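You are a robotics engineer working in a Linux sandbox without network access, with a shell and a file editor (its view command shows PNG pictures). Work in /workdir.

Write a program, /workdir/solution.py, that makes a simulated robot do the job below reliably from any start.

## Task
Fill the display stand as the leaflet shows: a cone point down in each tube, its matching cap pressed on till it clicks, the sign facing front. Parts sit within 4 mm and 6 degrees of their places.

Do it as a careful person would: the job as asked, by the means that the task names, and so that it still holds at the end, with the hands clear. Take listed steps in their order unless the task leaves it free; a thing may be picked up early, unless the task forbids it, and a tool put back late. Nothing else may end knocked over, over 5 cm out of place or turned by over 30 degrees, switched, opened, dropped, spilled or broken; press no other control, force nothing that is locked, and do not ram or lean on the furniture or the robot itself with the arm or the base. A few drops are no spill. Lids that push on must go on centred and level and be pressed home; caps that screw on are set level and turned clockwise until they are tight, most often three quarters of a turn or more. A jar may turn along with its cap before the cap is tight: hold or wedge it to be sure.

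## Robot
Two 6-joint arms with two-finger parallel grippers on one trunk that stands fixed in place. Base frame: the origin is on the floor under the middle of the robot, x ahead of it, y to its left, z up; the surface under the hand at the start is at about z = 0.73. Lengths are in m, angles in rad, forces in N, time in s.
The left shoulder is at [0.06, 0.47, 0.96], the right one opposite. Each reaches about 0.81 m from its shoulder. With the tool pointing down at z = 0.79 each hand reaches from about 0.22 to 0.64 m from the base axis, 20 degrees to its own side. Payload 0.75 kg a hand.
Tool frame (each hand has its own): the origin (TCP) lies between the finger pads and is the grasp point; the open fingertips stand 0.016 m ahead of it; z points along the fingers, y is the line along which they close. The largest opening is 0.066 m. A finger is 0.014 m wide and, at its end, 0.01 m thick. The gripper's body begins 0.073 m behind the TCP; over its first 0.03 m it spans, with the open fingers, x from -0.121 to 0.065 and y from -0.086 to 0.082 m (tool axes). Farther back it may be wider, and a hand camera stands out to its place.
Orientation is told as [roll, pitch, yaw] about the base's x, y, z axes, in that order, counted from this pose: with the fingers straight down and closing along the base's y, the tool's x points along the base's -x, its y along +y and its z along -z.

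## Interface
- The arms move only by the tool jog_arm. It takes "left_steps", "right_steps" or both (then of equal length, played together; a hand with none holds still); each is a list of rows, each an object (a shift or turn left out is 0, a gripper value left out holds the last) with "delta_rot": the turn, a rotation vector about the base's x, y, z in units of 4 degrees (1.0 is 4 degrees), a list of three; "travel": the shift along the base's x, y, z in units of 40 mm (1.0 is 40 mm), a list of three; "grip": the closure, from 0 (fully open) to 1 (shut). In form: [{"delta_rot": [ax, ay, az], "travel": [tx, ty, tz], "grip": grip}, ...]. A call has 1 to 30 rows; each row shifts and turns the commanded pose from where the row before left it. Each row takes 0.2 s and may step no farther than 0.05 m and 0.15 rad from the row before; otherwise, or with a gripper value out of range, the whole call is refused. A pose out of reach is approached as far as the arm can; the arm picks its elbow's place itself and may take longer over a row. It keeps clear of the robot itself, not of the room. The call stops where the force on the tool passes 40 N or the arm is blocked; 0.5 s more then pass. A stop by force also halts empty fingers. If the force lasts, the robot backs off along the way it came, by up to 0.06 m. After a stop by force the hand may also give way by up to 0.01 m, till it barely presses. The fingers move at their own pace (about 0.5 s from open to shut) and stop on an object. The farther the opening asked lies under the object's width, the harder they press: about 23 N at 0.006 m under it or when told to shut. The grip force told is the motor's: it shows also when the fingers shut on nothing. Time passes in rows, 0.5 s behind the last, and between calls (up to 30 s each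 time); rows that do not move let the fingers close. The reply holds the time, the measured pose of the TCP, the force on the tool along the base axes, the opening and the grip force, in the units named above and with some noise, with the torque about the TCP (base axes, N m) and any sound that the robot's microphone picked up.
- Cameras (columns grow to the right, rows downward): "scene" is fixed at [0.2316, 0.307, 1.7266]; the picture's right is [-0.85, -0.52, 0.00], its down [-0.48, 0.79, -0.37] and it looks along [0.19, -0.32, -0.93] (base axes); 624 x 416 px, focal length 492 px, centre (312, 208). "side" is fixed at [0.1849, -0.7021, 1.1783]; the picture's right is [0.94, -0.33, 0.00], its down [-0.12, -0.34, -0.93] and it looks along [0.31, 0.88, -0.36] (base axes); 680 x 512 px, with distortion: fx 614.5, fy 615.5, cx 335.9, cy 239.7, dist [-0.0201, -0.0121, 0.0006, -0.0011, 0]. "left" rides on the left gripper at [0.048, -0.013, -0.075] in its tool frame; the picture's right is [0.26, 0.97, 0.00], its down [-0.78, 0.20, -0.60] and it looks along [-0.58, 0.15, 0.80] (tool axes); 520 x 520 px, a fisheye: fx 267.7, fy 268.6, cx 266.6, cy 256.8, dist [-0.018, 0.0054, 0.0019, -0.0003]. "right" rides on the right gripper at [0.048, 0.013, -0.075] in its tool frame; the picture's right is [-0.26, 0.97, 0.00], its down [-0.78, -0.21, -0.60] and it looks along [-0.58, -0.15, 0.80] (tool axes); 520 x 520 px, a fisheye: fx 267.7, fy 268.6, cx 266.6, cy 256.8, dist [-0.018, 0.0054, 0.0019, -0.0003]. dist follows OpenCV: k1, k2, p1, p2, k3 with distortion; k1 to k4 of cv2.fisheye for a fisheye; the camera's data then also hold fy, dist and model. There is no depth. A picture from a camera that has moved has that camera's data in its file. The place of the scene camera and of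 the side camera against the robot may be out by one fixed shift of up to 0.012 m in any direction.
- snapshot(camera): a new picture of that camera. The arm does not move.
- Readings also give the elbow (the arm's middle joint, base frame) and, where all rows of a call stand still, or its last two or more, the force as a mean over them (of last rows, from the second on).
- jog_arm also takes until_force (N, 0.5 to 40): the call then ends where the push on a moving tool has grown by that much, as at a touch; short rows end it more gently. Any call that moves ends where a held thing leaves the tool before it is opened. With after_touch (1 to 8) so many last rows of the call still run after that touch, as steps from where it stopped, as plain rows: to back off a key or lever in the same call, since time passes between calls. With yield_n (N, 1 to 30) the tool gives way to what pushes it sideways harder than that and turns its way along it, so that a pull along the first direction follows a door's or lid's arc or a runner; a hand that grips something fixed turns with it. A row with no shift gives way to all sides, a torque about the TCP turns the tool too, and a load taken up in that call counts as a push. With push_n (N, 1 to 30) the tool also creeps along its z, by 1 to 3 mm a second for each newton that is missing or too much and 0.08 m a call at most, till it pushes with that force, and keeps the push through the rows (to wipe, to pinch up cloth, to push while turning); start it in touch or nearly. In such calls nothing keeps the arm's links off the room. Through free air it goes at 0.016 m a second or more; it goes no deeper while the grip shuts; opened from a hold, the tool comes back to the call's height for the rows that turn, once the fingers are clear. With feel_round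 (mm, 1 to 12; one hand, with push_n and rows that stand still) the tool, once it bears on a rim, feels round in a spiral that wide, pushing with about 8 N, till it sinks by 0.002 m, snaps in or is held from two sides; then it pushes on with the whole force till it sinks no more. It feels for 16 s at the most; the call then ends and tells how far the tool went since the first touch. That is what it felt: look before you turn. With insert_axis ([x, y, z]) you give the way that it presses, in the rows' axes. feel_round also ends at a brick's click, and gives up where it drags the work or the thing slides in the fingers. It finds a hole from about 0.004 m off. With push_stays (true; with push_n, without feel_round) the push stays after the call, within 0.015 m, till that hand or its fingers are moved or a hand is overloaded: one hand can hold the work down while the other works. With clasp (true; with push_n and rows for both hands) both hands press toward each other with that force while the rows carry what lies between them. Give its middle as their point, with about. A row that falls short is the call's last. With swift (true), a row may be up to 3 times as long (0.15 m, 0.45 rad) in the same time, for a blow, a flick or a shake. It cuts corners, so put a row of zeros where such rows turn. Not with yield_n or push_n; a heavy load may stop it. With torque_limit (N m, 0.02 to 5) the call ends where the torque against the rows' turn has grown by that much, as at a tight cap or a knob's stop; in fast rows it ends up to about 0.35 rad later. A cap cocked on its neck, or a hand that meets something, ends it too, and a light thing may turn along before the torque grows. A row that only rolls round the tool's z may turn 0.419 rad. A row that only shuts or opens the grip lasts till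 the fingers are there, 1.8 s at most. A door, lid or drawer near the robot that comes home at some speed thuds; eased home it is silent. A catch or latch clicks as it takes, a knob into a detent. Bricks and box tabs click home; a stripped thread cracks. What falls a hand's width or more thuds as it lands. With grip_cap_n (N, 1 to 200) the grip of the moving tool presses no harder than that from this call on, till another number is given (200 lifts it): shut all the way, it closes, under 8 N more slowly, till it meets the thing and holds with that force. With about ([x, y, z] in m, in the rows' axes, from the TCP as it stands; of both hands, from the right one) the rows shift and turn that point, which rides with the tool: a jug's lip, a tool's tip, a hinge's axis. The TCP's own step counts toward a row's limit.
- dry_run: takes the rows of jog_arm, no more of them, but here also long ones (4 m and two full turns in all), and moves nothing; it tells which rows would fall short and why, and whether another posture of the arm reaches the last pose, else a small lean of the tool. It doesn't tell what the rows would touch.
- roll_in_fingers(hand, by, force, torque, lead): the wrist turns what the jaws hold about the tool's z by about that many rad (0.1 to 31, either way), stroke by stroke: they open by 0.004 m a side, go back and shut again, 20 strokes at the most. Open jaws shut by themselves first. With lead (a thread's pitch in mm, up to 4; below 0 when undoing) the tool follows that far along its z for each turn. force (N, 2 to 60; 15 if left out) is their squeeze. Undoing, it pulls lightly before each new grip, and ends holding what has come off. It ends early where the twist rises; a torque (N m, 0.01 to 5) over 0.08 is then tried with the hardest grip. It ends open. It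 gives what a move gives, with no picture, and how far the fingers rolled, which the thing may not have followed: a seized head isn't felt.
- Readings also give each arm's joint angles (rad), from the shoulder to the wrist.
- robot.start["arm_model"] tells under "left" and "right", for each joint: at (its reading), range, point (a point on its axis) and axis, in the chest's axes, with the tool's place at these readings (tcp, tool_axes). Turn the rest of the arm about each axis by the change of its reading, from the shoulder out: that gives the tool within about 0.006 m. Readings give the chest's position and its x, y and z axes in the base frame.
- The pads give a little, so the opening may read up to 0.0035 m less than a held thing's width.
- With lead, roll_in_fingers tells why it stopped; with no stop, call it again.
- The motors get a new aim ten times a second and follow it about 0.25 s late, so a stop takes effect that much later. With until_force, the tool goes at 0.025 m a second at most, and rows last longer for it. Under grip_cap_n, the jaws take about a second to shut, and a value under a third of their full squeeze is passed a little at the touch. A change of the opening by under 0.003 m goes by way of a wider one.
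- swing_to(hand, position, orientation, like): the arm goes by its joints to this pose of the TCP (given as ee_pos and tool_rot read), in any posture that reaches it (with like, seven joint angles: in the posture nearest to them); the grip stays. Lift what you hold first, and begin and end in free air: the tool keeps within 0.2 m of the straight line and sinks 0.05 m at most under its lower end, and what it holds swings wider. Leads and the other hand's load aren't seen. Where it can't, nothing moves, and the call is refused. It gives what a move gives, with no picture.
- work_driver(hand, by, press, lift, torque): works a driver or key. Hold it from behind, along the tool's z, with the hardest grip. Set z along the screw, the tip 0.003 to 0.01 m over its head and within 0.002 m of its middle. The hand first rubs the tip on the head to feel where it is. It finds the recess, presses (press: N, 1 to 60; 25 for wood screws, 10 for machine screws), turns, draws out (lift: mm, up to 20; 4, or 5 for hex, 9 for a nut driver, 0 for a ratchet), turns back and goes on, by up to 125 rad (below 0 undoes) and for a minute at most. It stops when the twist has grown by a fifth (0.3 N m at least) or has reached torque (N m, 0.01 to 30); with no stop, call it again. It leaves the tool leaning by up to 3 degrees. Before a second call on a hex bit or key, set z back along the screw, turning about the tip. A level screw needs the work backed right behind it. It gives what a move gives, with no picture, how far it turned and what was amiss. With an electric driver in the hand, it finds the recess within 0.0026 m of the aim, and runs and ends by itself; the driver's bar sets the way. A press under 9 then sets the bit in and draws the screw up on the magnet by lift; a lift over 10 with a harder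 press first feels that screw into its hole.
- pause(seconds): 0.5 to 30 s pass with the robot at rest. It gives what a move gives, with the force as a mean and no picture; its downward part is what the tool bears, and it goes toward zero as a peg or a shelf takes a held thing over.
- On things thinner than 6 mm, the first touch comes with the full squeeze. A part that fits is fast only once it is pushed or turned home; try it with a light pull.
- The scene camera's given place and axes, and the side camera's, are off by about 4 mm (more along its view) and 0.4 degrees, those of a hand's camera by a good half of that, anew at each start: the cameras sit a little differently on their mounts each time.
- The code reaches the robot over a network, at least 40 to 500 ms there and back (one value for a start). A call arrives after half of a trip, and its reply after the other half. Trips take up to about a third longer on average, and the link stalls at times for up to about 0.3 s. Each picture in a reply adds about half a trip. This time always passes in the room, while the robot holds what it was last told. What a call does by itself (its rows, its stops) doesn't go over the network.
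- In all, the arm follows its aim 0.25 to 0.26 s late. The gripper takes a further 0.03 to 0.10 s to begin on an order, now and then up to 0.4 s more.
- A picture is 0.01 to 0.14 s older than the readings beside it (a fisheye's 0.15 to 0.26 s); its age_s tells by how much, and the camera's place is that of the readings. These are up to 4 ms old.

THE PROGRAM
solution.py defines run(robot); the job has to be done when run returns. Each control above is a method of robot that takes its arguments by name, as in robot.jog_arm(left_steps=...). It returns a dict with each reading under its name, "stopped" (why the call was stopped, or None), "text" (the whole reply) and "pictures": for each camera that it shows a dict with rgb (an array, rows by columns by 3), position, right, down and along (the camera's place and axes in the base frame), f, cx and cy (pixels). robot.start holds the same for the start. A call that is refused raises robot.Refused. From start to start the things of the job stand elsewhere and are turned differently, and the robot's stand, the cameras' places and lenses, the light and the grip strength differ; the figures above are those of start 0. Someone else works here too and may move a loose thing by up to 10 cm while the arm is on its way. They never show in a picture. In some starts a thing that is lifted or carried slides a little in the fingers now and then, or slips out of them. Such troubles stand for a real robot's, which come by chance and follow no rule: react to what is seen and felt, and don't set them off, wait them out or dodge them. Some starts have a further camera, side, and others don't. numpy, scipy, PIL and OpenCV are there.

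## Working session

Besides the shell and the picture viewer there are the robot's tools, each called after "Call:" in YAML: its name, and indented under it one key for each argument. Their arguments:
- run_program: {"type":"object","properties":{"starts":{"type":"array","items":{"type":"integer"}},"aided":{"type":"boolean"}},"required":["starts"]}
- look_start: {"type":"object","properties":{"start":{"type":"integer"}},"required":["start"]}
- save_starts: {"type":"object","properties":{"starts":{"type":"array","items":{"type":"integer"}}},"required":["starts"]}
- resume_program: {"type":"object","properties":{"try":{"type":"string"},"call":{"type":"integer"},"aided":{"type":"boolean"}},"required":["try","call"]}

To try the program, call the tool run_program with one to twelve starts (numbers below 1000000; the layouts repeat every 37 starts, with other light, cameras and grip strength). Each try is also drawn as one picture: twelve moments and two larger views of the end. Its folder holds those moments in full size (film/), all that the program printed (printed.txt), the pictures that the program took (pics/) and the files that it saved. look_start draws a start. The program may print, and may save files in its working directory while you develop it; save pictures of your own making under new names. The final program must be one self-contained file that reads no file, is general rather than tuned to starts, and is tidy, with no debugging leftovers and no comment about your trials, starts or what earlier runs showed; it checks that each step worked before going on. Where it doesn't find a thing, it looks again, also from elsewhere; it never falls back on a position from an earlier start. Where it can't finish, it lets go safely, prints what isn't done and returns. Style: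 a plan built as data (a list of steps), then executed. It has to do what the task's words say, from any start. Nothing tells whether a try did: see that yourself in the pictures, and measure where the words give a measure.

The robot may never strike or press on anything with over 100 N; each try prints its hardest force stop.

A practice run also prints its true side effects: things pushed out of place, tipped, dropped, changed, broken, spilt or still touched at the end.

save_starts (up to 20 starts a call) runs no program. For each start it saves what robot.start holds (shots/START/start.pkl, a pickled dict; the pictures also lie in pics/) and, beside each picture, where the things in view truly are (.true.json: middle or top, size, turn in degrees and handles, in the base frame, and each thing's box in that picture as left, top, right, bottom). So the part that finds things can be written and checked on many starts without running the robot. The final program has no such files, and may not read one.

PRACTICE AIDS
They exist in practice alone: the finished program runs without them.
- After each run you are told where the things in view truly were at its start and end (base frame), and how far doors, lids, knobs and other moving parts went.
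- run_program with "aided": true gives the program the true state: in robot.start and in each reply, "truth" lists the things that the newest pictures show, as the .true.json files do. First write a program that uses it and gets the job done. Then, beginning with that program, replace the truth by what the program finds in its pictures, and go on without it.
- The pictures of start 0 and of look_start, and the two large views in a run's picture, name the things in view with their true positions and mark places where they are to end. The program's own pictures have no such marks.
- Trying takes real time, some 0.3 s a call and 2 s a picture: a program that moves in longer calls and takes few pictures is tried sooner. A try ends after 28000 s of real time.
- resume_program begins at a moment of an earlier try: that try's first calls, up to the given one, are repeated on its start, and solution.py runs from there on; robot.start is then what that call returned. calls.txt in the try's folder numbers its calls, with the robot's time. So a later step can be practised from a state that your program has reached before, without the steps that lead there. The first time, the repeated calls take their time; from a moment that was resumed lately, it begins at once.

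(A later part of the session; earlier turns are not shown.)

View /workdir/v/m.png

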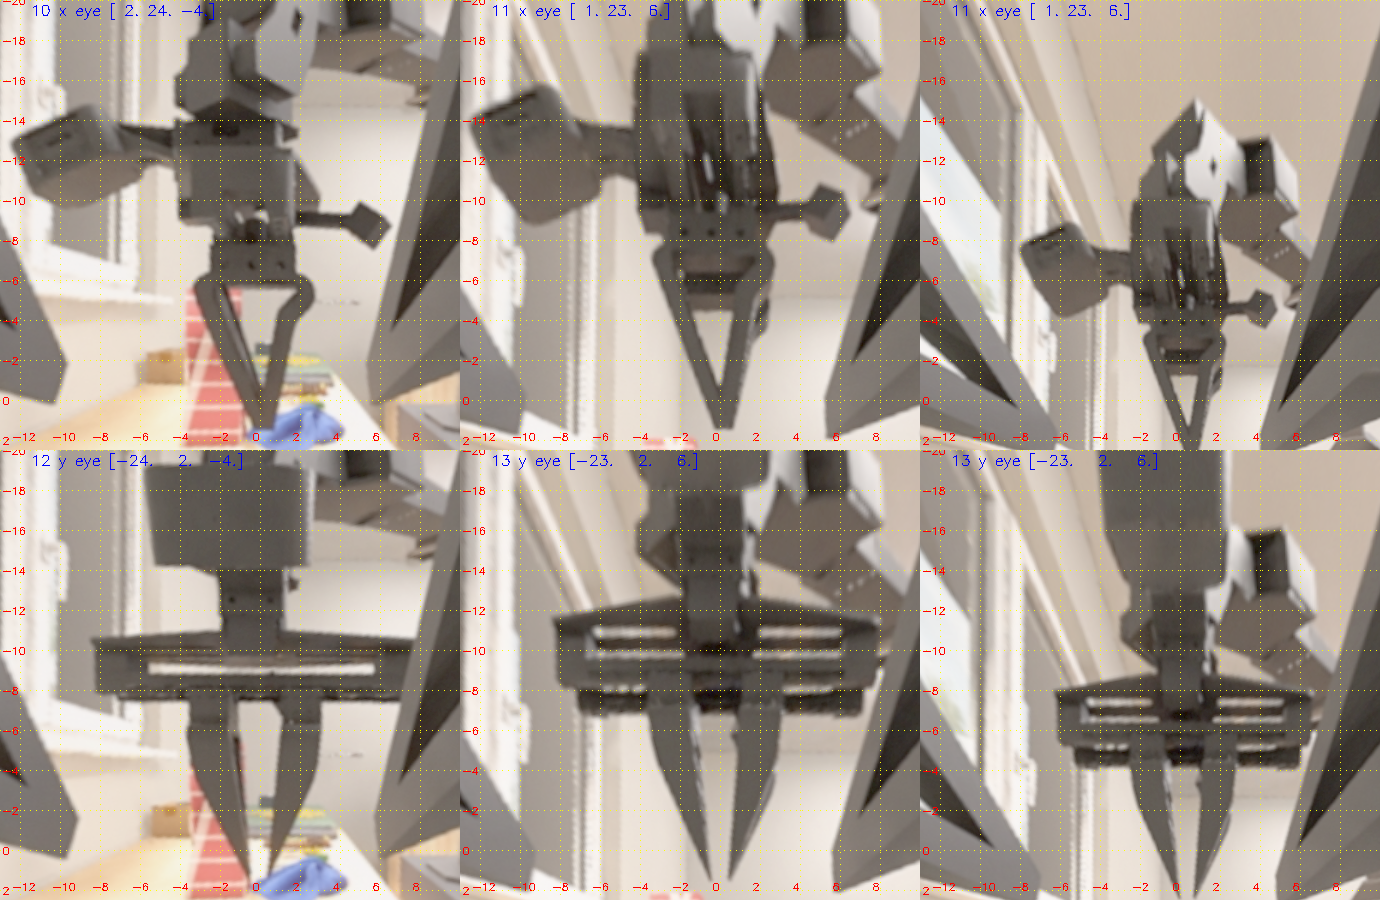

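```bash
cd /workdir && cat src/f_find.py src/g_arm.py
```

```text
from e_world import *  # DEV

# ----------------------------------------------------------- finding things
#
# A picture is redrawn as seen from straight above, once for each level at which a shape has marks.
# The marks (edges and patches of colour) are then tried at every place and turn.

CELL = 0.0025
WORK_AREA = np.array([(0.16, -0.5), (0.9, 0.56)])
HUES = {"green": 2.41, "brown": 0.47, "yellow": 0.98, "pink": -0.52}
GREYS = {"slate": (-0.55, 0.35), "paper": (0.25, 0.55), "white": (0.3, 1.5)}
COLOURS = ("brown", "white", "pink")
PINCHED = np.array([0.001, 0.0003, 0.001, 0.01, 0.03, 0])
SLID = np.array([0.003, 0.0003, 0.006, 0.01, 0.05, 0])


def likeness(tones, colour):
    """How well tones match a named colour, from 0 to 1."""
    red, green, blue = np.moveaxis(tones, -1, 0)
    a, b = red - (green + blue) / 2, 0.866 * (green - blue)
    light = (red + green + blue) / 3
    if colour == "dark":
        return np.clip(-light / 0.5, 0, 1)
    grey = 1 / (1 + (a * a + b * b) / 0.14 ** 2)
    if colour in HUES:
        return (1 - grey) * np.exp(-np.square(wrap(np.arctan2(b, a) - HUES[colour]) / 0.45))
    level, spread = GREYS[colour]
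    return grey * np.exp(-np.square((light - level) / spread))


def colour_at(view, P):
    """The name of the colour that most of these points show, or None."""
    P = P[view.clear(P)]
    if len(P) == 0:
        return None
    tones = view.tones_at(P)
    votes = {colour: np.median(likeness(tones, colour)) for colour in COLOURS}
    best = max(votes, key=votes.get)
    return best if votes[best] > 0.35 else None


class Charts:
    """What a view shows over an area of the table, level by level, apart from the bodies that are known."""

    def __init__(self, view, area):
        self.view, self.charts = view, {}
        self.grid = np.stack(np.meshgrid(*(np.arange(a, b, CELL) for a, b in area.T), indexing="ij"), -1)
        self.taken = view.mask.copy()
        for body in view.world.bodies:
            P = apply(inv(view.camera()) @ body.pose(), body.shape.skin)
            if P[:, 2].min() > 0:
                cv2.fillConvexPoly(self.taken, cv2.convexHull(view.picture.pixels(P).astype(np.int32)), 1)

    def chart(self, level, feature):
        """The match with a colour's name, or with an edge's direction in twelfths of a half turn."""
        if level not in self.charts:
            P = np.dstack([self.grid, np.full(self.grid.shape[:2], TABLE + level)])
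            px = self.view.picture.project(self.view.camera(), P).astype(np.float32)
            tones = read_at(self.view.tones, px)
            slopes = [cv2.Sobel(tones, -1, *order, scale=0.125) for order in ((0, 1), (1, 0))]
            clear = in_frame(self.view.picture, px) & (read_at(self.taken, px) == 0)
            self.charts[level] = {"tones": tones, "slopes": slopes, "clear": clear}
        known = self.charts[level]
        if feature not in known:
            known[feature] = np.where(known["clear"], self.match(known, feature), 0.2).astype(np.float32)
        return known[feature]

    @staticmethod
    def match(known, feature):
        if feature == "white":
            light = known["tones"].mean(-1)
            above = light - cv2.morphologyEx(light, cv2.MORPH_OPEN, np.ones((15, 15)))
            return likeness(known["tones"], feature) * np.clip(above / 0.08, 0, 1)
        if isinstance(feature, str):
            return likeness(known["tones"], feature)
        c, s = np.float32([np.cos(feature * np.pi / 12), np.sin(feature * np.pi / 12)])
        dx, dy = known["slopes"]
        across, along = np.square(c * dy - s * dx).mean(-1), np.square(c * dx + s * dy).mean(-1)
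        return across / (across + 2 * along + 0.03 ** 2)


def search(view, edges, patches, turns, area=WORK_AREA, count=3):
    """The best (score, pose) for marks that stand on the table within an area."""
    points = np.concatenate([edges[:, 0]] + [P for _, P in patches])
    pad = int(np.linalg.norm(points[:, :2], axis=1).max() / CELL) + 2
    charts = Charts(view, area + pad * CELL * np.array([[-1], [1]]))
    rows, columns = np.array(charts.grid.shape[:2]) - 2 * pad

    def mean(P, features):
        total = np.zeros((rows, columns), np.float32)
        for (x, y, z), feature in zip(P, features):
            i, j = pad + round(x / CELL), pad + round(y / CELL)
            total += charts.chart(round(z / 0.004) * 0.004, feature)[i:i + rows, j:j + columns]
        return total / len(P)

    edges = edges[::1 + len(edges) // 100]
    best, best_turn = np.zeros((2, rows, columns), np.float32)
    for turn in turns:
        T = flat_pose(0, 0, turn, 0)
        turned = moved(T, edges)
        directions = np.round(np.arctan2(turned[:, 1, 1], turned[:, 1, 0]) * 12 / np.pi).astype(int) % 12
        score = mean(turned[:, 0], directions.tolist())
        for colour, P in patches:
            score *= np.sqrt(mean(apply(T, P), [colour] * len(P)))
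        best_turn[score > best] = turn
        best = np.maximum(best, score)
    peaks = np.argwhere((best == ndimage.maximum_filter(best, 7)) & (best > 0.1))
    peaks = peaks[np.argsort(-best[tuple(peaks.T)])[:count]]
    return [(float(best[i, j]), flat_pose(*charts.grid[i + pad, j + pad], best_turn[i, j], TABLE)) for i, j in peaks]


def marks(body):
    """The edges, patches and turns by which a body that stands on the table is sought."""
    shape = body.shape
    if shape is CAP:
        top = CAP.height * UP
        return ring(top, CAP.r_top, n=24), [(body.colour, ring(top, 0.006, n=8)[:, 0])] * 2, [0.0]
    return shape.top_edges, shape.patches, np.arange(0, 2 * np.pi / shape.symmetry, np.pi / 36)


def around(point, radius):
    return np.clip(point[:2] + [[-radius], [radius]], *WORK_AREA)


def find(view, body, area=WORK_AREA, yaw=0.0):
    """Seek a lost body in a view and put it where its outline fits best, of like turns in that nearest to yaw."""
    world, round_ = view.world, body.shape is CAP

    def attempt(T):
        turn = 0.0 if round_ else yaw + wrap(body.shape.symmetry * (yaw_of(T) - yaw)) / body.shape.symmetry
        body.put(None, flat_pose(*T[:2, 3], turn, TABLE), [0.05, 0.05, 0, 0, 0, 0 if round_ else 0.3])
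        world.pin(view, body, (0.004, 0.05))
        return world.sight(view, body)

    rated = []
    for score, T in search(view, *marks(body), area):
        state = world.x.copy(), world.P.copy()
        sighting = attempt(T)
        rated.append((score * sighting.share * (len(sighting.hits) >= 15), T))
        trace("find", name=body.name, score=score, share=sighting.share, n=len(sighting.hits), T=T)  # DEV
        world.x, world.P = state
    body.lose()
    rating, T = max(rated, key=lambda r: r[0], default=(0, None))
    if rating > (0.45 if round_ else 0.24):
        world.accept(attempt(T))
    return body.known


def hold(hand, part, local, doubt):
    part.put(hand, local, doubt, pivot=apply(inv(local), PINCH))


def track(view, part):
    """Measure how a held part lies in the fingers, where it may have slid or swung since it was last seen."""
    world, hand, was = view.world, part.parent, part.local_pose()
    state, kept = (world.x, world.P), (part.local, part.pivot)
    best = world.sight(view, part)
    trace("sight", name=part.name, sighting=best, slot=part.slot)  # DEV
    bar = best.hits.sum() + 3
    for swing in (0, 0.1, -0.1, 0.25, -0.25, 0.4, -0.4, 0.6, -0.6, 0.8, -0.8, 1.05, -1.05):
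        if best.quality > (0.92 if abs(swing) < 0.2 else 0.75) and swing:
            break
        world.x, world.P = (array.copy() for array in state)
        R = rot([0, swing, 0])
        hold(hand, part, pose(R, PINCH - R @ PINCH) @ was, SLID)
        hold(hand, part, part.local_pose(world.sight(view, part).x), PINCHED)
        sighting = world.sight(view, part)
        score = sighting.hits.sum() - 10 * abs(swing)
        if score > bar and sighting.quality > 0.65:
            best, kept, bar = sighting, (part.local, part.pivot), score
            trace("sight", name=f"SLID {(gap(was, part.local_pose(best.x)) * 1000).round()} " + part.name, sighting=best, slot=part.slot)  # DEV
    (world.x, world.P), (part.local, part.pivot) = state, kept
    if best.quality > 0.55:
        world.accept(best)
    return best.quality > 0.55
from f_find import *  # DEV

# ------------------------------------------------------------------ moving
#
# A joint stays put till its aim leaves a band of friction, and then trails the aim by the band's edge.
# The aims are given with that lag added; the lag is learnt from where the joints come to rest.

RESTING_LAG = np.array([0.0, -0.024, -0.006, 0.0, 0.0, 0.0])
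COMMAND_DOUBT = np.array([0.003, 0.003, 0.005, 0.006, 0.01, 0.006])
STIFFNESS = np.array([100.0, 250.0, 225.0, 15.0, 37.0, 10.0])
ROW_SHIFT, ROW_TURN = 0.048, 0.145
FAST, SLOW, CREEP = 0.03, 0.008, 0.003


def extent(way):
    """The length of a shift and turn, the turn counted at the end of a lever."""
    return max(np.linalg.norm(way[:3]), 0.2 * np.linalg.norm(way[3:]), 1e-6)


def eased(length, step):
    """The shares of a way after each row, slowing toward its end."""
    shares, left = [], length
    while left > 0:
        left = left - min(step, left / 2) if left > min(step, CREEP) else 0.0
        shares.append(1 - left / length)
    return np.array(shares)


class Trouble(Exception):
    """A step did not go as planned."""


class Arm:
    def __init__(self, robot, world, side):
        self.robot, self.world, self.side, self.hand = robot, world, side, world.hands[side]
        self.take(robot.start)
        self.command = forward(side, self.hand.q + RESTING_LAG)
        self.way = np.zeros(6)
        self.trim = np.zeros(12)
        self.trim_cov = np.diag(np.r_[COMMAND_DOUBT, [0.002] * 6, [0.001] * 6] ** 2)

    def take(self, reply):
        """Keep the readings of a reply."""
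        side = self.side
        angles = joints_from_reading(side, reply[side + "_joint angles"])
        R = Rotation.from_euler("xyz", reply[side + "_tool_rot"]).as_matrix() @ TOOL_DOWN
        self.read_pose(pose(R, reply[side + "_ee_pos"]), angles)
        self.hand.opening = reply[side + "_grip_width"]
        self.squeeze = reply[side + "_gripper_force"]
        self.reply = reply

    def read_pose(self, T, near):
        q = inverse(self.side, T, near)
        self.hand.read(q if q is not None and np.abs(q - near).max() < 0.05 else near)

    def look(self):
        picture = Picture(self.robot.snapshot(camera=self.side)["pictures"][self.side])
        self.read_pose(picture.T @ inv(CAMERA_MOUNT[self.side]), self.hand.q)
        self.hand.wander()
        trace("look", arm=self, picture=picture)  # DEV
        return HandView(self.hand, picture)

    def lag(self, q, way):
        torque = weight_torques(self.side, q)
        middle = [0, -0.0076 - 0.0024 * torque[1], -0.006, -0.01 * torque[3], -0.005 * torque[4], 0]
        half = [0.0026, 0.0102 + 0.0012 * torque[1], 0.005, 0.003, 0.004, 0.004]
        return middle + self.trim[:6] + way * (half + self.trim[6:])

    def learn(self, distance):
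        """Narrow the commanded pose and the lags from where the joints have come to rest."""
        q = self.hand.q
        aims = inverse(self.side, self.command, q)
        if aims is None:
            return
        self.trim_cov[6:12, 6:12] += np.eye(6) * 0.001 ** 2 * min(distance / 0.1, 2.0)
        H = np.hstack([-np.linalg.pinv(jacobian(self.side, q), 1e-2), np.eye(6), np.diag(self.way)])
        miss = aims - q - self.lag(q, self.way)
        noise = np.where(np.abs(self.way) > 0.99, [0.001, 0.0015, 0.002, 0.003, 0.003, 0.003], 0.03)
        gain = np.linalg.solve(H @ self.trim_cov @ H.T + np.diag(noise ** 2), H @ self.trim_cov).T
        change = gain @ miss
        self.trim_cov -= gain @ H @ self.trim_cov
        self.command, self.trim = nudged(self.command, change[:6]), self.trim + change[6:]

    def play(self, commands, grip=None, **options):
        """Send commanded poses as rows."""
        rows = []
        for T in commands:
            way = gap(self.command, T)
            n = int(max(np.linalg.norm(way[:3]) / ROW_SHIFT, np.linalg.norm(way[3:]) / ROW_TURN)) + 1
            row = {"travel": (way[:3] / n / 0.04).tolist(), "delta_rot": (np.degrees(way[3:]) / n / 4).tolist()}
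            rows += [row if grip is None else {**row, "grip": float(grip)}] * n
            self.command = T
        for k in range(0, len(rows), 30):
            self.take(self.robot.jog_arm(**{self.side + "_steps": rows[k:k + 30]}, **options))
            trace("jog", arm=self, rows=rows[k:k + 30], options=options)  # DEV
            if self.reply["stopped"]:
                self.forget_command()
                raise Trouble("the arm was stopped: " + self.reply["stopped"])

    def forget_command(self):
        self.way = np.zeros(6)
        self.command = forward(self.side, self.hand.q + self.lag(self.hand.q, self.way))
        self.trim_cov[:6, :6] += np.diag((3 * COMMAND_DOUBT) ** 2)

    def straight_path(self, goals, steps):
        """Joint readings, a row apart, along straight lines through true tool poses."""
        path = [self.hand.q]
        for goal, step in zip(goals, np.broadcast_to(steps, len(goals))):
            end = self.hand.joints_for(goal, path[-1])
            if end is None:
                raise Trouble("a pose is out of reach")
            start = forward(self.side, path[-1])
            way = gap(start, forward(self.side, end))
            for share in eased(extent(way), step):
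                path.append(inverse(self.side, nudged(start, way * share), path[-1]))
                if path[-1] is None:
                    raise Trouble("the way leads out of reach")

    def arched_path(self, goal, arch):
        """Joint readings, a row apart, that go evenly to a true tool pose while the shoulder rises and falls."""
        start, end = self.hand.q, self.hand.joints_for(goal)
        if end is None:
            raise Trouble("a pose is out of reach")
        t = np.linspace(0, np.pi, 30)
        path = start + np.outer(1 - np.cos(t), end - start) / 2
        path[:, 1] -= arch * np.sin(t)
        path[:, 4] = np.minimum(path[:, 4] + arch * np.sin(t) * np.cos(path[:, 3]).clip(0), JOINT_HIGH[4] - 0.05)
        poses = [forward(self.side, q) for q in path]
        along = np.cumsum([0] + [extent(gap(A, B)) for A, B in zip(poses, poses[1:])])
        marks = along[-1] * np.r_[0, eased(along[-1], FAST)]
        return np.column_stack([np.interp(marks, along, angles) for angles in path.T])

    def follow(self, path, opening=None, touching=False):
        """Take the joints along a path. With touching, the tool may be held short of its end."""
        commands = []
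        for before, q in zip(path, path[1:]):
            way = np.clip(0.9 * self.way + (q - before) / 0.001, -1, 1)
            if np.abs(way - self.way).max() > 1.2:
                commands.append(forward(self.side, before + self.lag(before, way)))
            commands.append(forward(self.side, q + self.lag(q, way)))
            self.way = way
        self.play(commands, None if opening is None else 1 - opening / FULL_OPENING)
        miss = gap(forward(self.side, path[-1]), forward(self.side, self.hand.q))
        trace("move", arm=self, miss=miss, touching=touching)  # DEV
        if touching:
            return
        if extent(miss) > 0.02:
            self.forget_command()
            raise Trouble("the arm fell short")
        self.learn(np.linalg.norm(np.diff(path, axis=0), axis=1).sum() / 2)

    def move(self, *goals, step=FAST, **how):
        """Go straight through true tool poses; step is the length of a row, one for all or one for each."""
        self.follow(self.straight_path(goals, step), **how)

    def settle(self, goal, tolerance):
        """Come to rest this near to a true tool pose, as far as friction allows."""
        for _ in range(3):
            if extent(gap(goal, self.hand.pose())) < tolerance:
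                return
            self.move(goal, step=CREEP)

    def press(self, T, point, forces):
        """Bear down on a point with these forces, a row each, aiming the joints so that the tool keeps the pose T."""
        q = self.hand.joints_for(T, self.hand.q)
        J = jacobian(self.side, q)
        torque = J.T @ np.r_[-UP, np.cross(point - T[:3, 3], -UP)]
        self.way = np.clip(np.linalg.lstsq(J, np.r_[-UP, 0, 0, 0], rcond=1e-2)[0] / 0.5, -1, 1)
        self.play([forward(self.side, q + self.lag(q, self.way) + force * torque / STIFFNESS) for force in forces])

    def jaws(self, opening, force=None):
        options = {} if force is None else {"grip_cap_n": force}
        self.play([self.command], 1 - opening / FULL_OPENING, **options)
```

```bash
cd /workdir && cat src/h_plan.py src/tracer.py
```

```text
from g_arm import *  # DEV

# ---------------------------------------------------------------- planning

PLATFORM_EDGE, PLATFORM_TOP = 0.18, 0.857
SAFE_LOW = np.array([-2.0, -1.6, -0.87, -2.6, 0.28, -2.85])
SAFE_HIGH = np.array([2.0, 1.1, 1.4, 2.6, 2.1, 2.85])
ALL_WAYS = unit([way for way in itertools.product((-1, 0, 1), repeat=3) if any(way)])
SPINS = np.radians(np.arange(-180, 180, 12))
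TILTS = np.radians(np.arange(-60, 85, 5))
MEETING_POINT, HAND_GAP = np.array([0.38, 0.0, 1.02]), 0.008


@dataclass(frozen=True)
class Grip:
    """How a kind of part is held: the pinch's depth under its top, its width, the jaws' opening and their force."""
    depth: float
    width: float
    opening: float
    force: float


GRIPS = {TUBE: Grip(0.014, 0.019, 0.033, 20), CONE: Grip(0.010, 0.0125, 0.028, 6),
         CAP: Grip(0.002, 0.0236, 0.038, 200), SIGN: Grip(0.006, 0.003, 0.01, 200)}


def grasp(shape, spin, tilt, aside=0.0, lower=0.0):
    """A tool pose, in a part's axes, that pinches it."""
    R = tool_axes(spin, tilt)
    return pose(R, np.array([aside, 0, shape.height - GRIPS[shape].depth - lower]) - R @ PINCH)


def tilt_cost(tilt):
    """The camera sees a held part's foot best when the fingers tilt a little away from it."""
    return 1.5 * (tilt - 0.25) ** 2 + (1.0 if tilt < -0.01 else 0.0)


@lru_cache
def grasps(shape, spare=False):
    """(cost, grasp) pairs for a kind of part, the best first; spare ones only serve to hand it over."""
    if shape is SIGN:
        ways = [(tilt_cost(tilt) / 3, grasp(SIGN, spin, tilt, aside))
                for tilt in TILTS[6:-2] for spin in (0, np.pi) for aside in (-0.038, 0, 0.038)]
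    else:
        ways = [(tilt_cost(tilt), grasp(shape, 0, tilt)) for tilt in TILTS]
    if spare and shape in (TUBE, CONE):
        ways += [(1.0, grasp(shape, 0, tilt, lower=0.05)) for tilt in np.radians(np.arange(50, 140, 10))]
    return sorted(ways, key=lambda way: way[0])


def spun(T, spin):
    return T @ flat_pose(0, 0, spin, 0)


def spins(shape, T):
    """The turns about its own axis that leave a part at T the same, with the jaws closing level."""
    return (0.0,) if shape is SIGN else SPINS if T[2, 2] > 0.9 else (0.0, np.pi)


def backed(T, distance):
    return T @ pose(None, -distance * UP)


class Hull:
    """A convex piece, grown by a padding."""

    def __init__(self, corners, padding=0.0):
        hull = ConvexHull(corners)
        self.corners, self.padding = corners[hull.vertices], padding
        self.normals = np.r_[np.unique(hull.equations[:, :3].round(2), axis=0), ALL_WAYS]
        self.reach = (self.corners @ self.normals.T).max(0) + padding
        self.wire = np.concatenate([np.linspace(corners[a], corners[b], 6) for a, b, _ in hull.simplices])

    def distance(self, P):
        near = P[np.all((P > self.corners.min(0) - 0.04) & (P < self.corners.max(0) + 0.04), 1)]
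        return (near @ self.normals.T - self.reach).max(1).min(initial=0.04)


@lru_cache
def hand_solid(opening):
    """The hand's hulls; those away from the fingertips are less well known."""
    return [Hull(corners, padding) for corners, padding in zip(hand_hulls(opening), [0, 0, 0.002, 0.002] + [0.005] * 4)]


def loaded(shape, local):
    """The hulls of a hand with a part in it."""
    return hand_solid(GRIPS[shape].width) + [Hull(apply(local, shape.skin))]


def wire(T, hulls):
    return apply(T, np.concatenate([hull.wire for hull in hulls]))


def lowest(T, hulls):
    return min(apply(T, hull.corners)[:, 2].min() - hull.padding for hull in hulls)


class Room:
    """The things that an arm has to keep clear of."""

    def __init__(self, world, but=(), more=np.zeros((0, 3))):
        bodies = [b for b in world.bodies if not isinstance(b.parent, Hand)]
        self.points = np.concatenate([more] + [apply(b.pose(), b.shape.skin) for b in bodies if b not in but])
        self.ceiling = max([TABLE + 0.125] + [b.top[2] for b in bodies if b.shape is not LEAFLET]) + 0.014

    def raised(self, T, hulls):
        """A tool pose lifted till the hulls can pass over everything."""
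        return shifted(T, max(self.ceiling - lowest(T, hulls), 0) * UP)

    def clearance(self, side, q, T, hulls):
        _, places, read = chain(side, q)
        P = apply(inv(T), self.points)
        P = P[np.linalg.norm(P - [0, 0, -0.07], axis=1) < 0.24]
        edges, forearm = wire(read, hulls), np.linspace(places[2], places[4], 8)
        return min(min(hull.distance(P) for hull in hulls), lowest(T, hulls) - TABLE + 0.004,
                   np.maximum(edges[:, 0] - PLATFORM_EDGE, edges[:, 2] - PLATFORM_TOP).min(),
                   np.linalg.norm(self.points[::7, None] - forearm, axis=-1).min(initial=1.0) - 0.045)

    def squeeze_cost(self, hand, T, hulls, least=0.0025):
        room = self.clearance(hand.side, rough_joints(hand, T), T, hulls)
        return np.inf if room < least else 3 * max(1 - (room - least) / 0.008, 0) ** 2

    def cheapest(self, hand, poses, hulls, load, limit=np.inf):
        """The cost and index of the best of some tool poses, from which the hand must also be able to rise with a load."""
        costs = [posture_cost(hand, T) for T in poses]
        best = limit, None
        for k in np.argsort(costs):
            if costs[k] >= best[0]:
                break
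            cost = max(costs[k], posture_cost(hand, self.raised(poses[k], load)))
            if cost < best[0]:
                cost += self.squeeze_cost(hand, poses[k], hulls)
            if cost < best[0]:
                best = cost, k
        return best if best[1] is not None else (np.inf, None)


def rough_joints(hand, T):
    if np.linalg.norm(T[:3, 3] - HAND_LENGTH * T[:3, 2] - SHOULDER[hand.side]) > 0.6:
        return None
    q = inverse(hand.side, T)
    return None if q is None else q - hand.world.x[hand.offsets]


def posture_cost(hand, T):
    """Low where the wrist is untwisted and well bent and the elbow is not stretched."""
    q = rough_joints(hand, T)
    if q is None or np.any(q < SAFE_LOW) or np.any(q > SAFE_HIGH):
        return np.inf
    return 0.2 * q[3] ** 2 + 0.1 * q[5] ** 2 + 6 * max(0.65 - q[4], 0) ** 2 + 5 * max(-0.55 - q[2], 0) ** 2


def plan_taking(room, hand, part, G, limit=np.inf):
    """The cost of taking a part by a grasp, and that grasp in its best spin about the part."""
    T, shape = part.pose(), part.shape
    options = [flat_pose(0, 0, spin, 0) @ G for spin in spins(shape, T)]
    cost, k = room.cheapest(hand, [T @ G for G in options], hand_solid(GRIPS[shape].opening), loaded(shape, inv(G)), limit)
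    return cost, None if k is None else options[k]


def plan_placing(room, hand, shape, G, targets, limit=np.inf):
    """The cost of the best (cost, pose) target for a part held by a grasp, with its index and the part's spin in it."""
    best = np.inf, None, None
    for index, (extra, target) in enumerate(targets):
        options = spins(shape, target)
        cost, k = room.cheapest(hand, [spun(target, spin) @ G for spin in options], hand_solid(GRIPS[shape].opening),
                                loaded(shape, inv(G)), min(limit, best[0]) - extra)
        if k is not None:
            best = cost + extra, index, options[k]
    return best


def plan_carry(room, part, targets, limit=np.inf):
    """The cost of the best way for one hand to bring a part to a target, and that way: [(hand, grasp)]."""
    best = np.inf, None
    for (cost, G), hand in itertools.product(grasps(part.shape), part.world.hands.values()):
        if cost >= limit:
            break
        taking, G = plan_taking(room, hand, part, G, limit - cost)
        if G is not None:
            cost += taking + plan_placing(room, hand, part.shape, G, targets, limit - cost - taking)[0]
            if cost < limit:
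                limit, best = cost, (cost, [(hand, G)])
    return best


def hands_apart(shape, A, B):
    """Whether two hands keep clear of each other while they come to a part by these grasps and leave it."""
    if np.linalg.norm(apply(A, PINCH) - apply(B, PINCH)) < 0.03 or A[:3, 2] @ B[:3, 2] > 0.6:
        return False
    hulls = hand_solid(GRIPS[shape].opening)
    edges = wire(inv(A) @ B, hulls)
    return all(hull.distance(edges) > HAND_GAP for hull in hulls)


def plan_meeting(shape, giver, A, taker, B):
    """The cost of a hand-over in the air between the arms, the part's pose in it and the taker's grasp."""
    best = np.inf, None, None
    for spin in (0.0,) if shape is SIGN else np.arange(4) * np.pi / 2:
        G = flat_pose(0, 0, spin, 0) @ B
        if not hands_apart(shape, A, G):
            continue
        across = unit(A[:3, 2] - G[:3, 2]) * SIDE[giver.side]
        aside = unit(np.cross(across, [0.3, 0.5, 0.8]))
        axes, middle = np.array([aside, across, np.cross(aside, across)]), (apply(A, PINCH) + apply(G, PINCH)) / 2
        for turn in SPINS:
            R = rot([0, turn, 0]) @ axes
            T = pose(R, MEETING_POINT - R @ middle)
            cost = posture_cost(giver, T @ A)
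            if cost < best[0]:
                cost += posture_cost(taker, T @ G) + 0.5 * (2 + T[2, :3] @ (A[:3, 2] + G[:3, 2]))
            if cost < best[0] and posture_cost(giver, backed(T @ A, 0.07)) + posture_cost(taker, backed(T @ G, 0.07)) < np.inf:
                best = cost, T, G
    return best


def plan_relay(room, part, targets):
    """The cost of the best way to bring a part to a target by one or two hand-overs, and its (hand, grasp) pairs."""
    shape = part.shape
    options = [(cost, hand, G) for cost, G in grasps(shape, True) for hand in part.world.hands.values()]
    if isinstance(part.parent, Hand):
        routes = [(0.0, [(part.parent, inv(part.local_pose()))])]
    else:
        taken = [(cost, hand, *plan_taking(room, hand, part, G)) for cost, hand, G in options]
        routes = [(cost + more, [(hand, G)]) for cost, hand, more, G in taken if G is not None]
    ends = [(cost + plan_placing(room, hand, shape, G, targets)[0], hand, G)
            for cost, G in grasps(shape) for hand in part.world.hands.values()]
    ends = sorted((end for end in ends if end[0] < np.inf), key=lambda end: end[0])

    def handed_on(routes, takers):
        longer, routes = [], sorted(routes, key=lambda route: route[0])
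        for cost, hand, G in takers:
            for so_far, route in routes:
                more, _, B = plan_meeting(shape, *route[-1], hand, G) if route[-1][0] is not hand else (np.inf, None, None)
                if B is not None:
                    longer.append((so_far + cost + more + 1, route + [(hand, B)]))
                    break
        return longer

    ends = [end for hand in part.world.hands.values() for end in [end for end in ends if end[1] is hand][:4]]
    found = handed_on(routes, ends) or handed_on(handed_on(routes, options), ends)
    return min(found, key=lambda route: route[0], default=(np.inf, None))


def plan_view(room, hand, point, far, turn=0.0, tilt=0.0):
    """A tool pose above everything, about this far from a point, from which the camera has it in view; or None."""
    toward, hulls = point - SHOULDER[hand.side], hand_solid(FULL_OPENING)
    best = np.inf, None
    for more, off in itertools.product(np.radians(np.arange(0, 70, 7)), (0, -0.35, 0.35, -0.7, 0.7)):
        R = tool_axes(np.arctan2(toward[1], toward[0]) + turn + off, tilt + more)
        T = room.raised(pose(R, point - R @ [0, 0, far]), hulls)
        cost = more + 2 * abs(off) + posture_cost(hand, T)
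        if cost < best[0]:
            cost += room.squeeze_cost(hand, T, hulls, least=0.015)
        if cost < best[0]:
            best = cost, T
    return best[1]


def plan_route(room, arm, goal, hulls):
    """A joint path to a true tool pose that keeps the hulls over everything, or as high as they are at its ends."""
    hand = arm.hand
    floor = min(room.ceiling, lowest(hand.pose(), hulls), lowest(goal, hulls)) - 0.004
    for arch in (0.0, 0.04, 0.08, 0.14, 0.22, 0.32, 0.45):
        path = arm.arched_path(goal, arch)
        poses = [hand.pose(q=q) for q in path]
        if all(lowest(T, hulls) > floor and room.clearance(hand.side, q, T, hulls) > 0.004 for q, T in zip(path, poses)):
            return path
    raise Trouble("there is no clear way")
import pickle,copy,numpy as np,cv2,os,builtins
N=[0]; OUT=[None]; T0=[0]
def log(t):
    if OUT[0] is None: OUT[0]=open('log.txt','w',buffering=1)
    OUT[0].write(t+'\n')
def r1(v): return ' '.join('%.1f'%x for x in v)
def trace(kind,**d):
    arm=d.pop('arm',None)
    if arm is not None:
        T0[0]=arm.reply.get('t')
        d.update(side=arm.side,q=arm.hand.q.copy(),opening=arm.hand.opening,T=arm.hand.pose(),t=arm.reply.get('t'),trim=arm.trim.copy(),way=arm.way.copy(),command=arm.command.copy())
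        if kind=='jog':
            d['reply']={k:v for k,v in arm.reply.items() if k not in('pictures',)}
            if arm.reply.get('heard') or arm.reply['stopped']: log('   heard %s stopped %s'%(arm.reply.get('heard'),arm.reply['stopped']))
            if 'grip' in d['rows'][-1] and len(d['rows'])==1: log('   jaws %.1f F %.1f'%(1000*arm.hand.opening,arm.squeeze))
    if kind=='move': log('   move %s t%.0f miss %s%s w%.1f'%(arm.side[0],T0[0],r1(d['miss'][:3]*1000),' T' if d['touching'] else '',1000*arm.hand.opening))
    if kind in('look','room'):
        if kind=='room': v=d.pop('view'); p=v.picture; W=v.world; d['slot']=v.slot
        else: p=d.pop('picture'); W=arm.world
        d['world']=pickle.dumps(W); d['n']=N[0]; log('  look %d %s'%(N[0],d.get('side','room'))); N[0]+=1
        d['pic']=copy.copy(p); d['pic'].rgb=None; d['png']=cv2.imencode('.png',p.rgb)[1]
    if kind=='sight':
        s=d['sighting']; log('    %s %.2f/%d s%.1f x %s'%(d['name'],s.share,len(s.hits),s.surprise,r1(s.x[d['slot']]*1000))); return
    if kind=='find': log('    find %s %.2f*%.2f/%d at %s'%(d['name'],d['score'],d['share'],d['n'],d['T'][:2,3].round(3))); return
    if kind=='note': log(d['text']+' (t%.0f)'%T0[0])
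    d['kind']=kind
    with open('trace.pkl','ab') as f: pickle.dump(d,f)
builtins.trace=trace
def read(path):
    L=[]
    with open(path+'/trace.pkl','rb') as f:
        while True:
            try: L.append(pickle.load(f))
            except (EOFError,pickle.UnpicklingError): return L
def view(e):
    import e_world,d_shapes
    W=pickle.loads(e['world']); p=e['pic']; p.rgb=cv2.imdecode(e['png'],1)
    return W,(e_world.HandView(W.hands[e['side']],p) if e['kind']=='look' else e_world.View(W,p,e['slot']))
_view=view
def view(e):
    W,V=_view(e)
    for b in W.things:
        if not hasattr(b,'pivot'): b.pivot=np.zeros(3); b.not_at=[]
    return W,V
```

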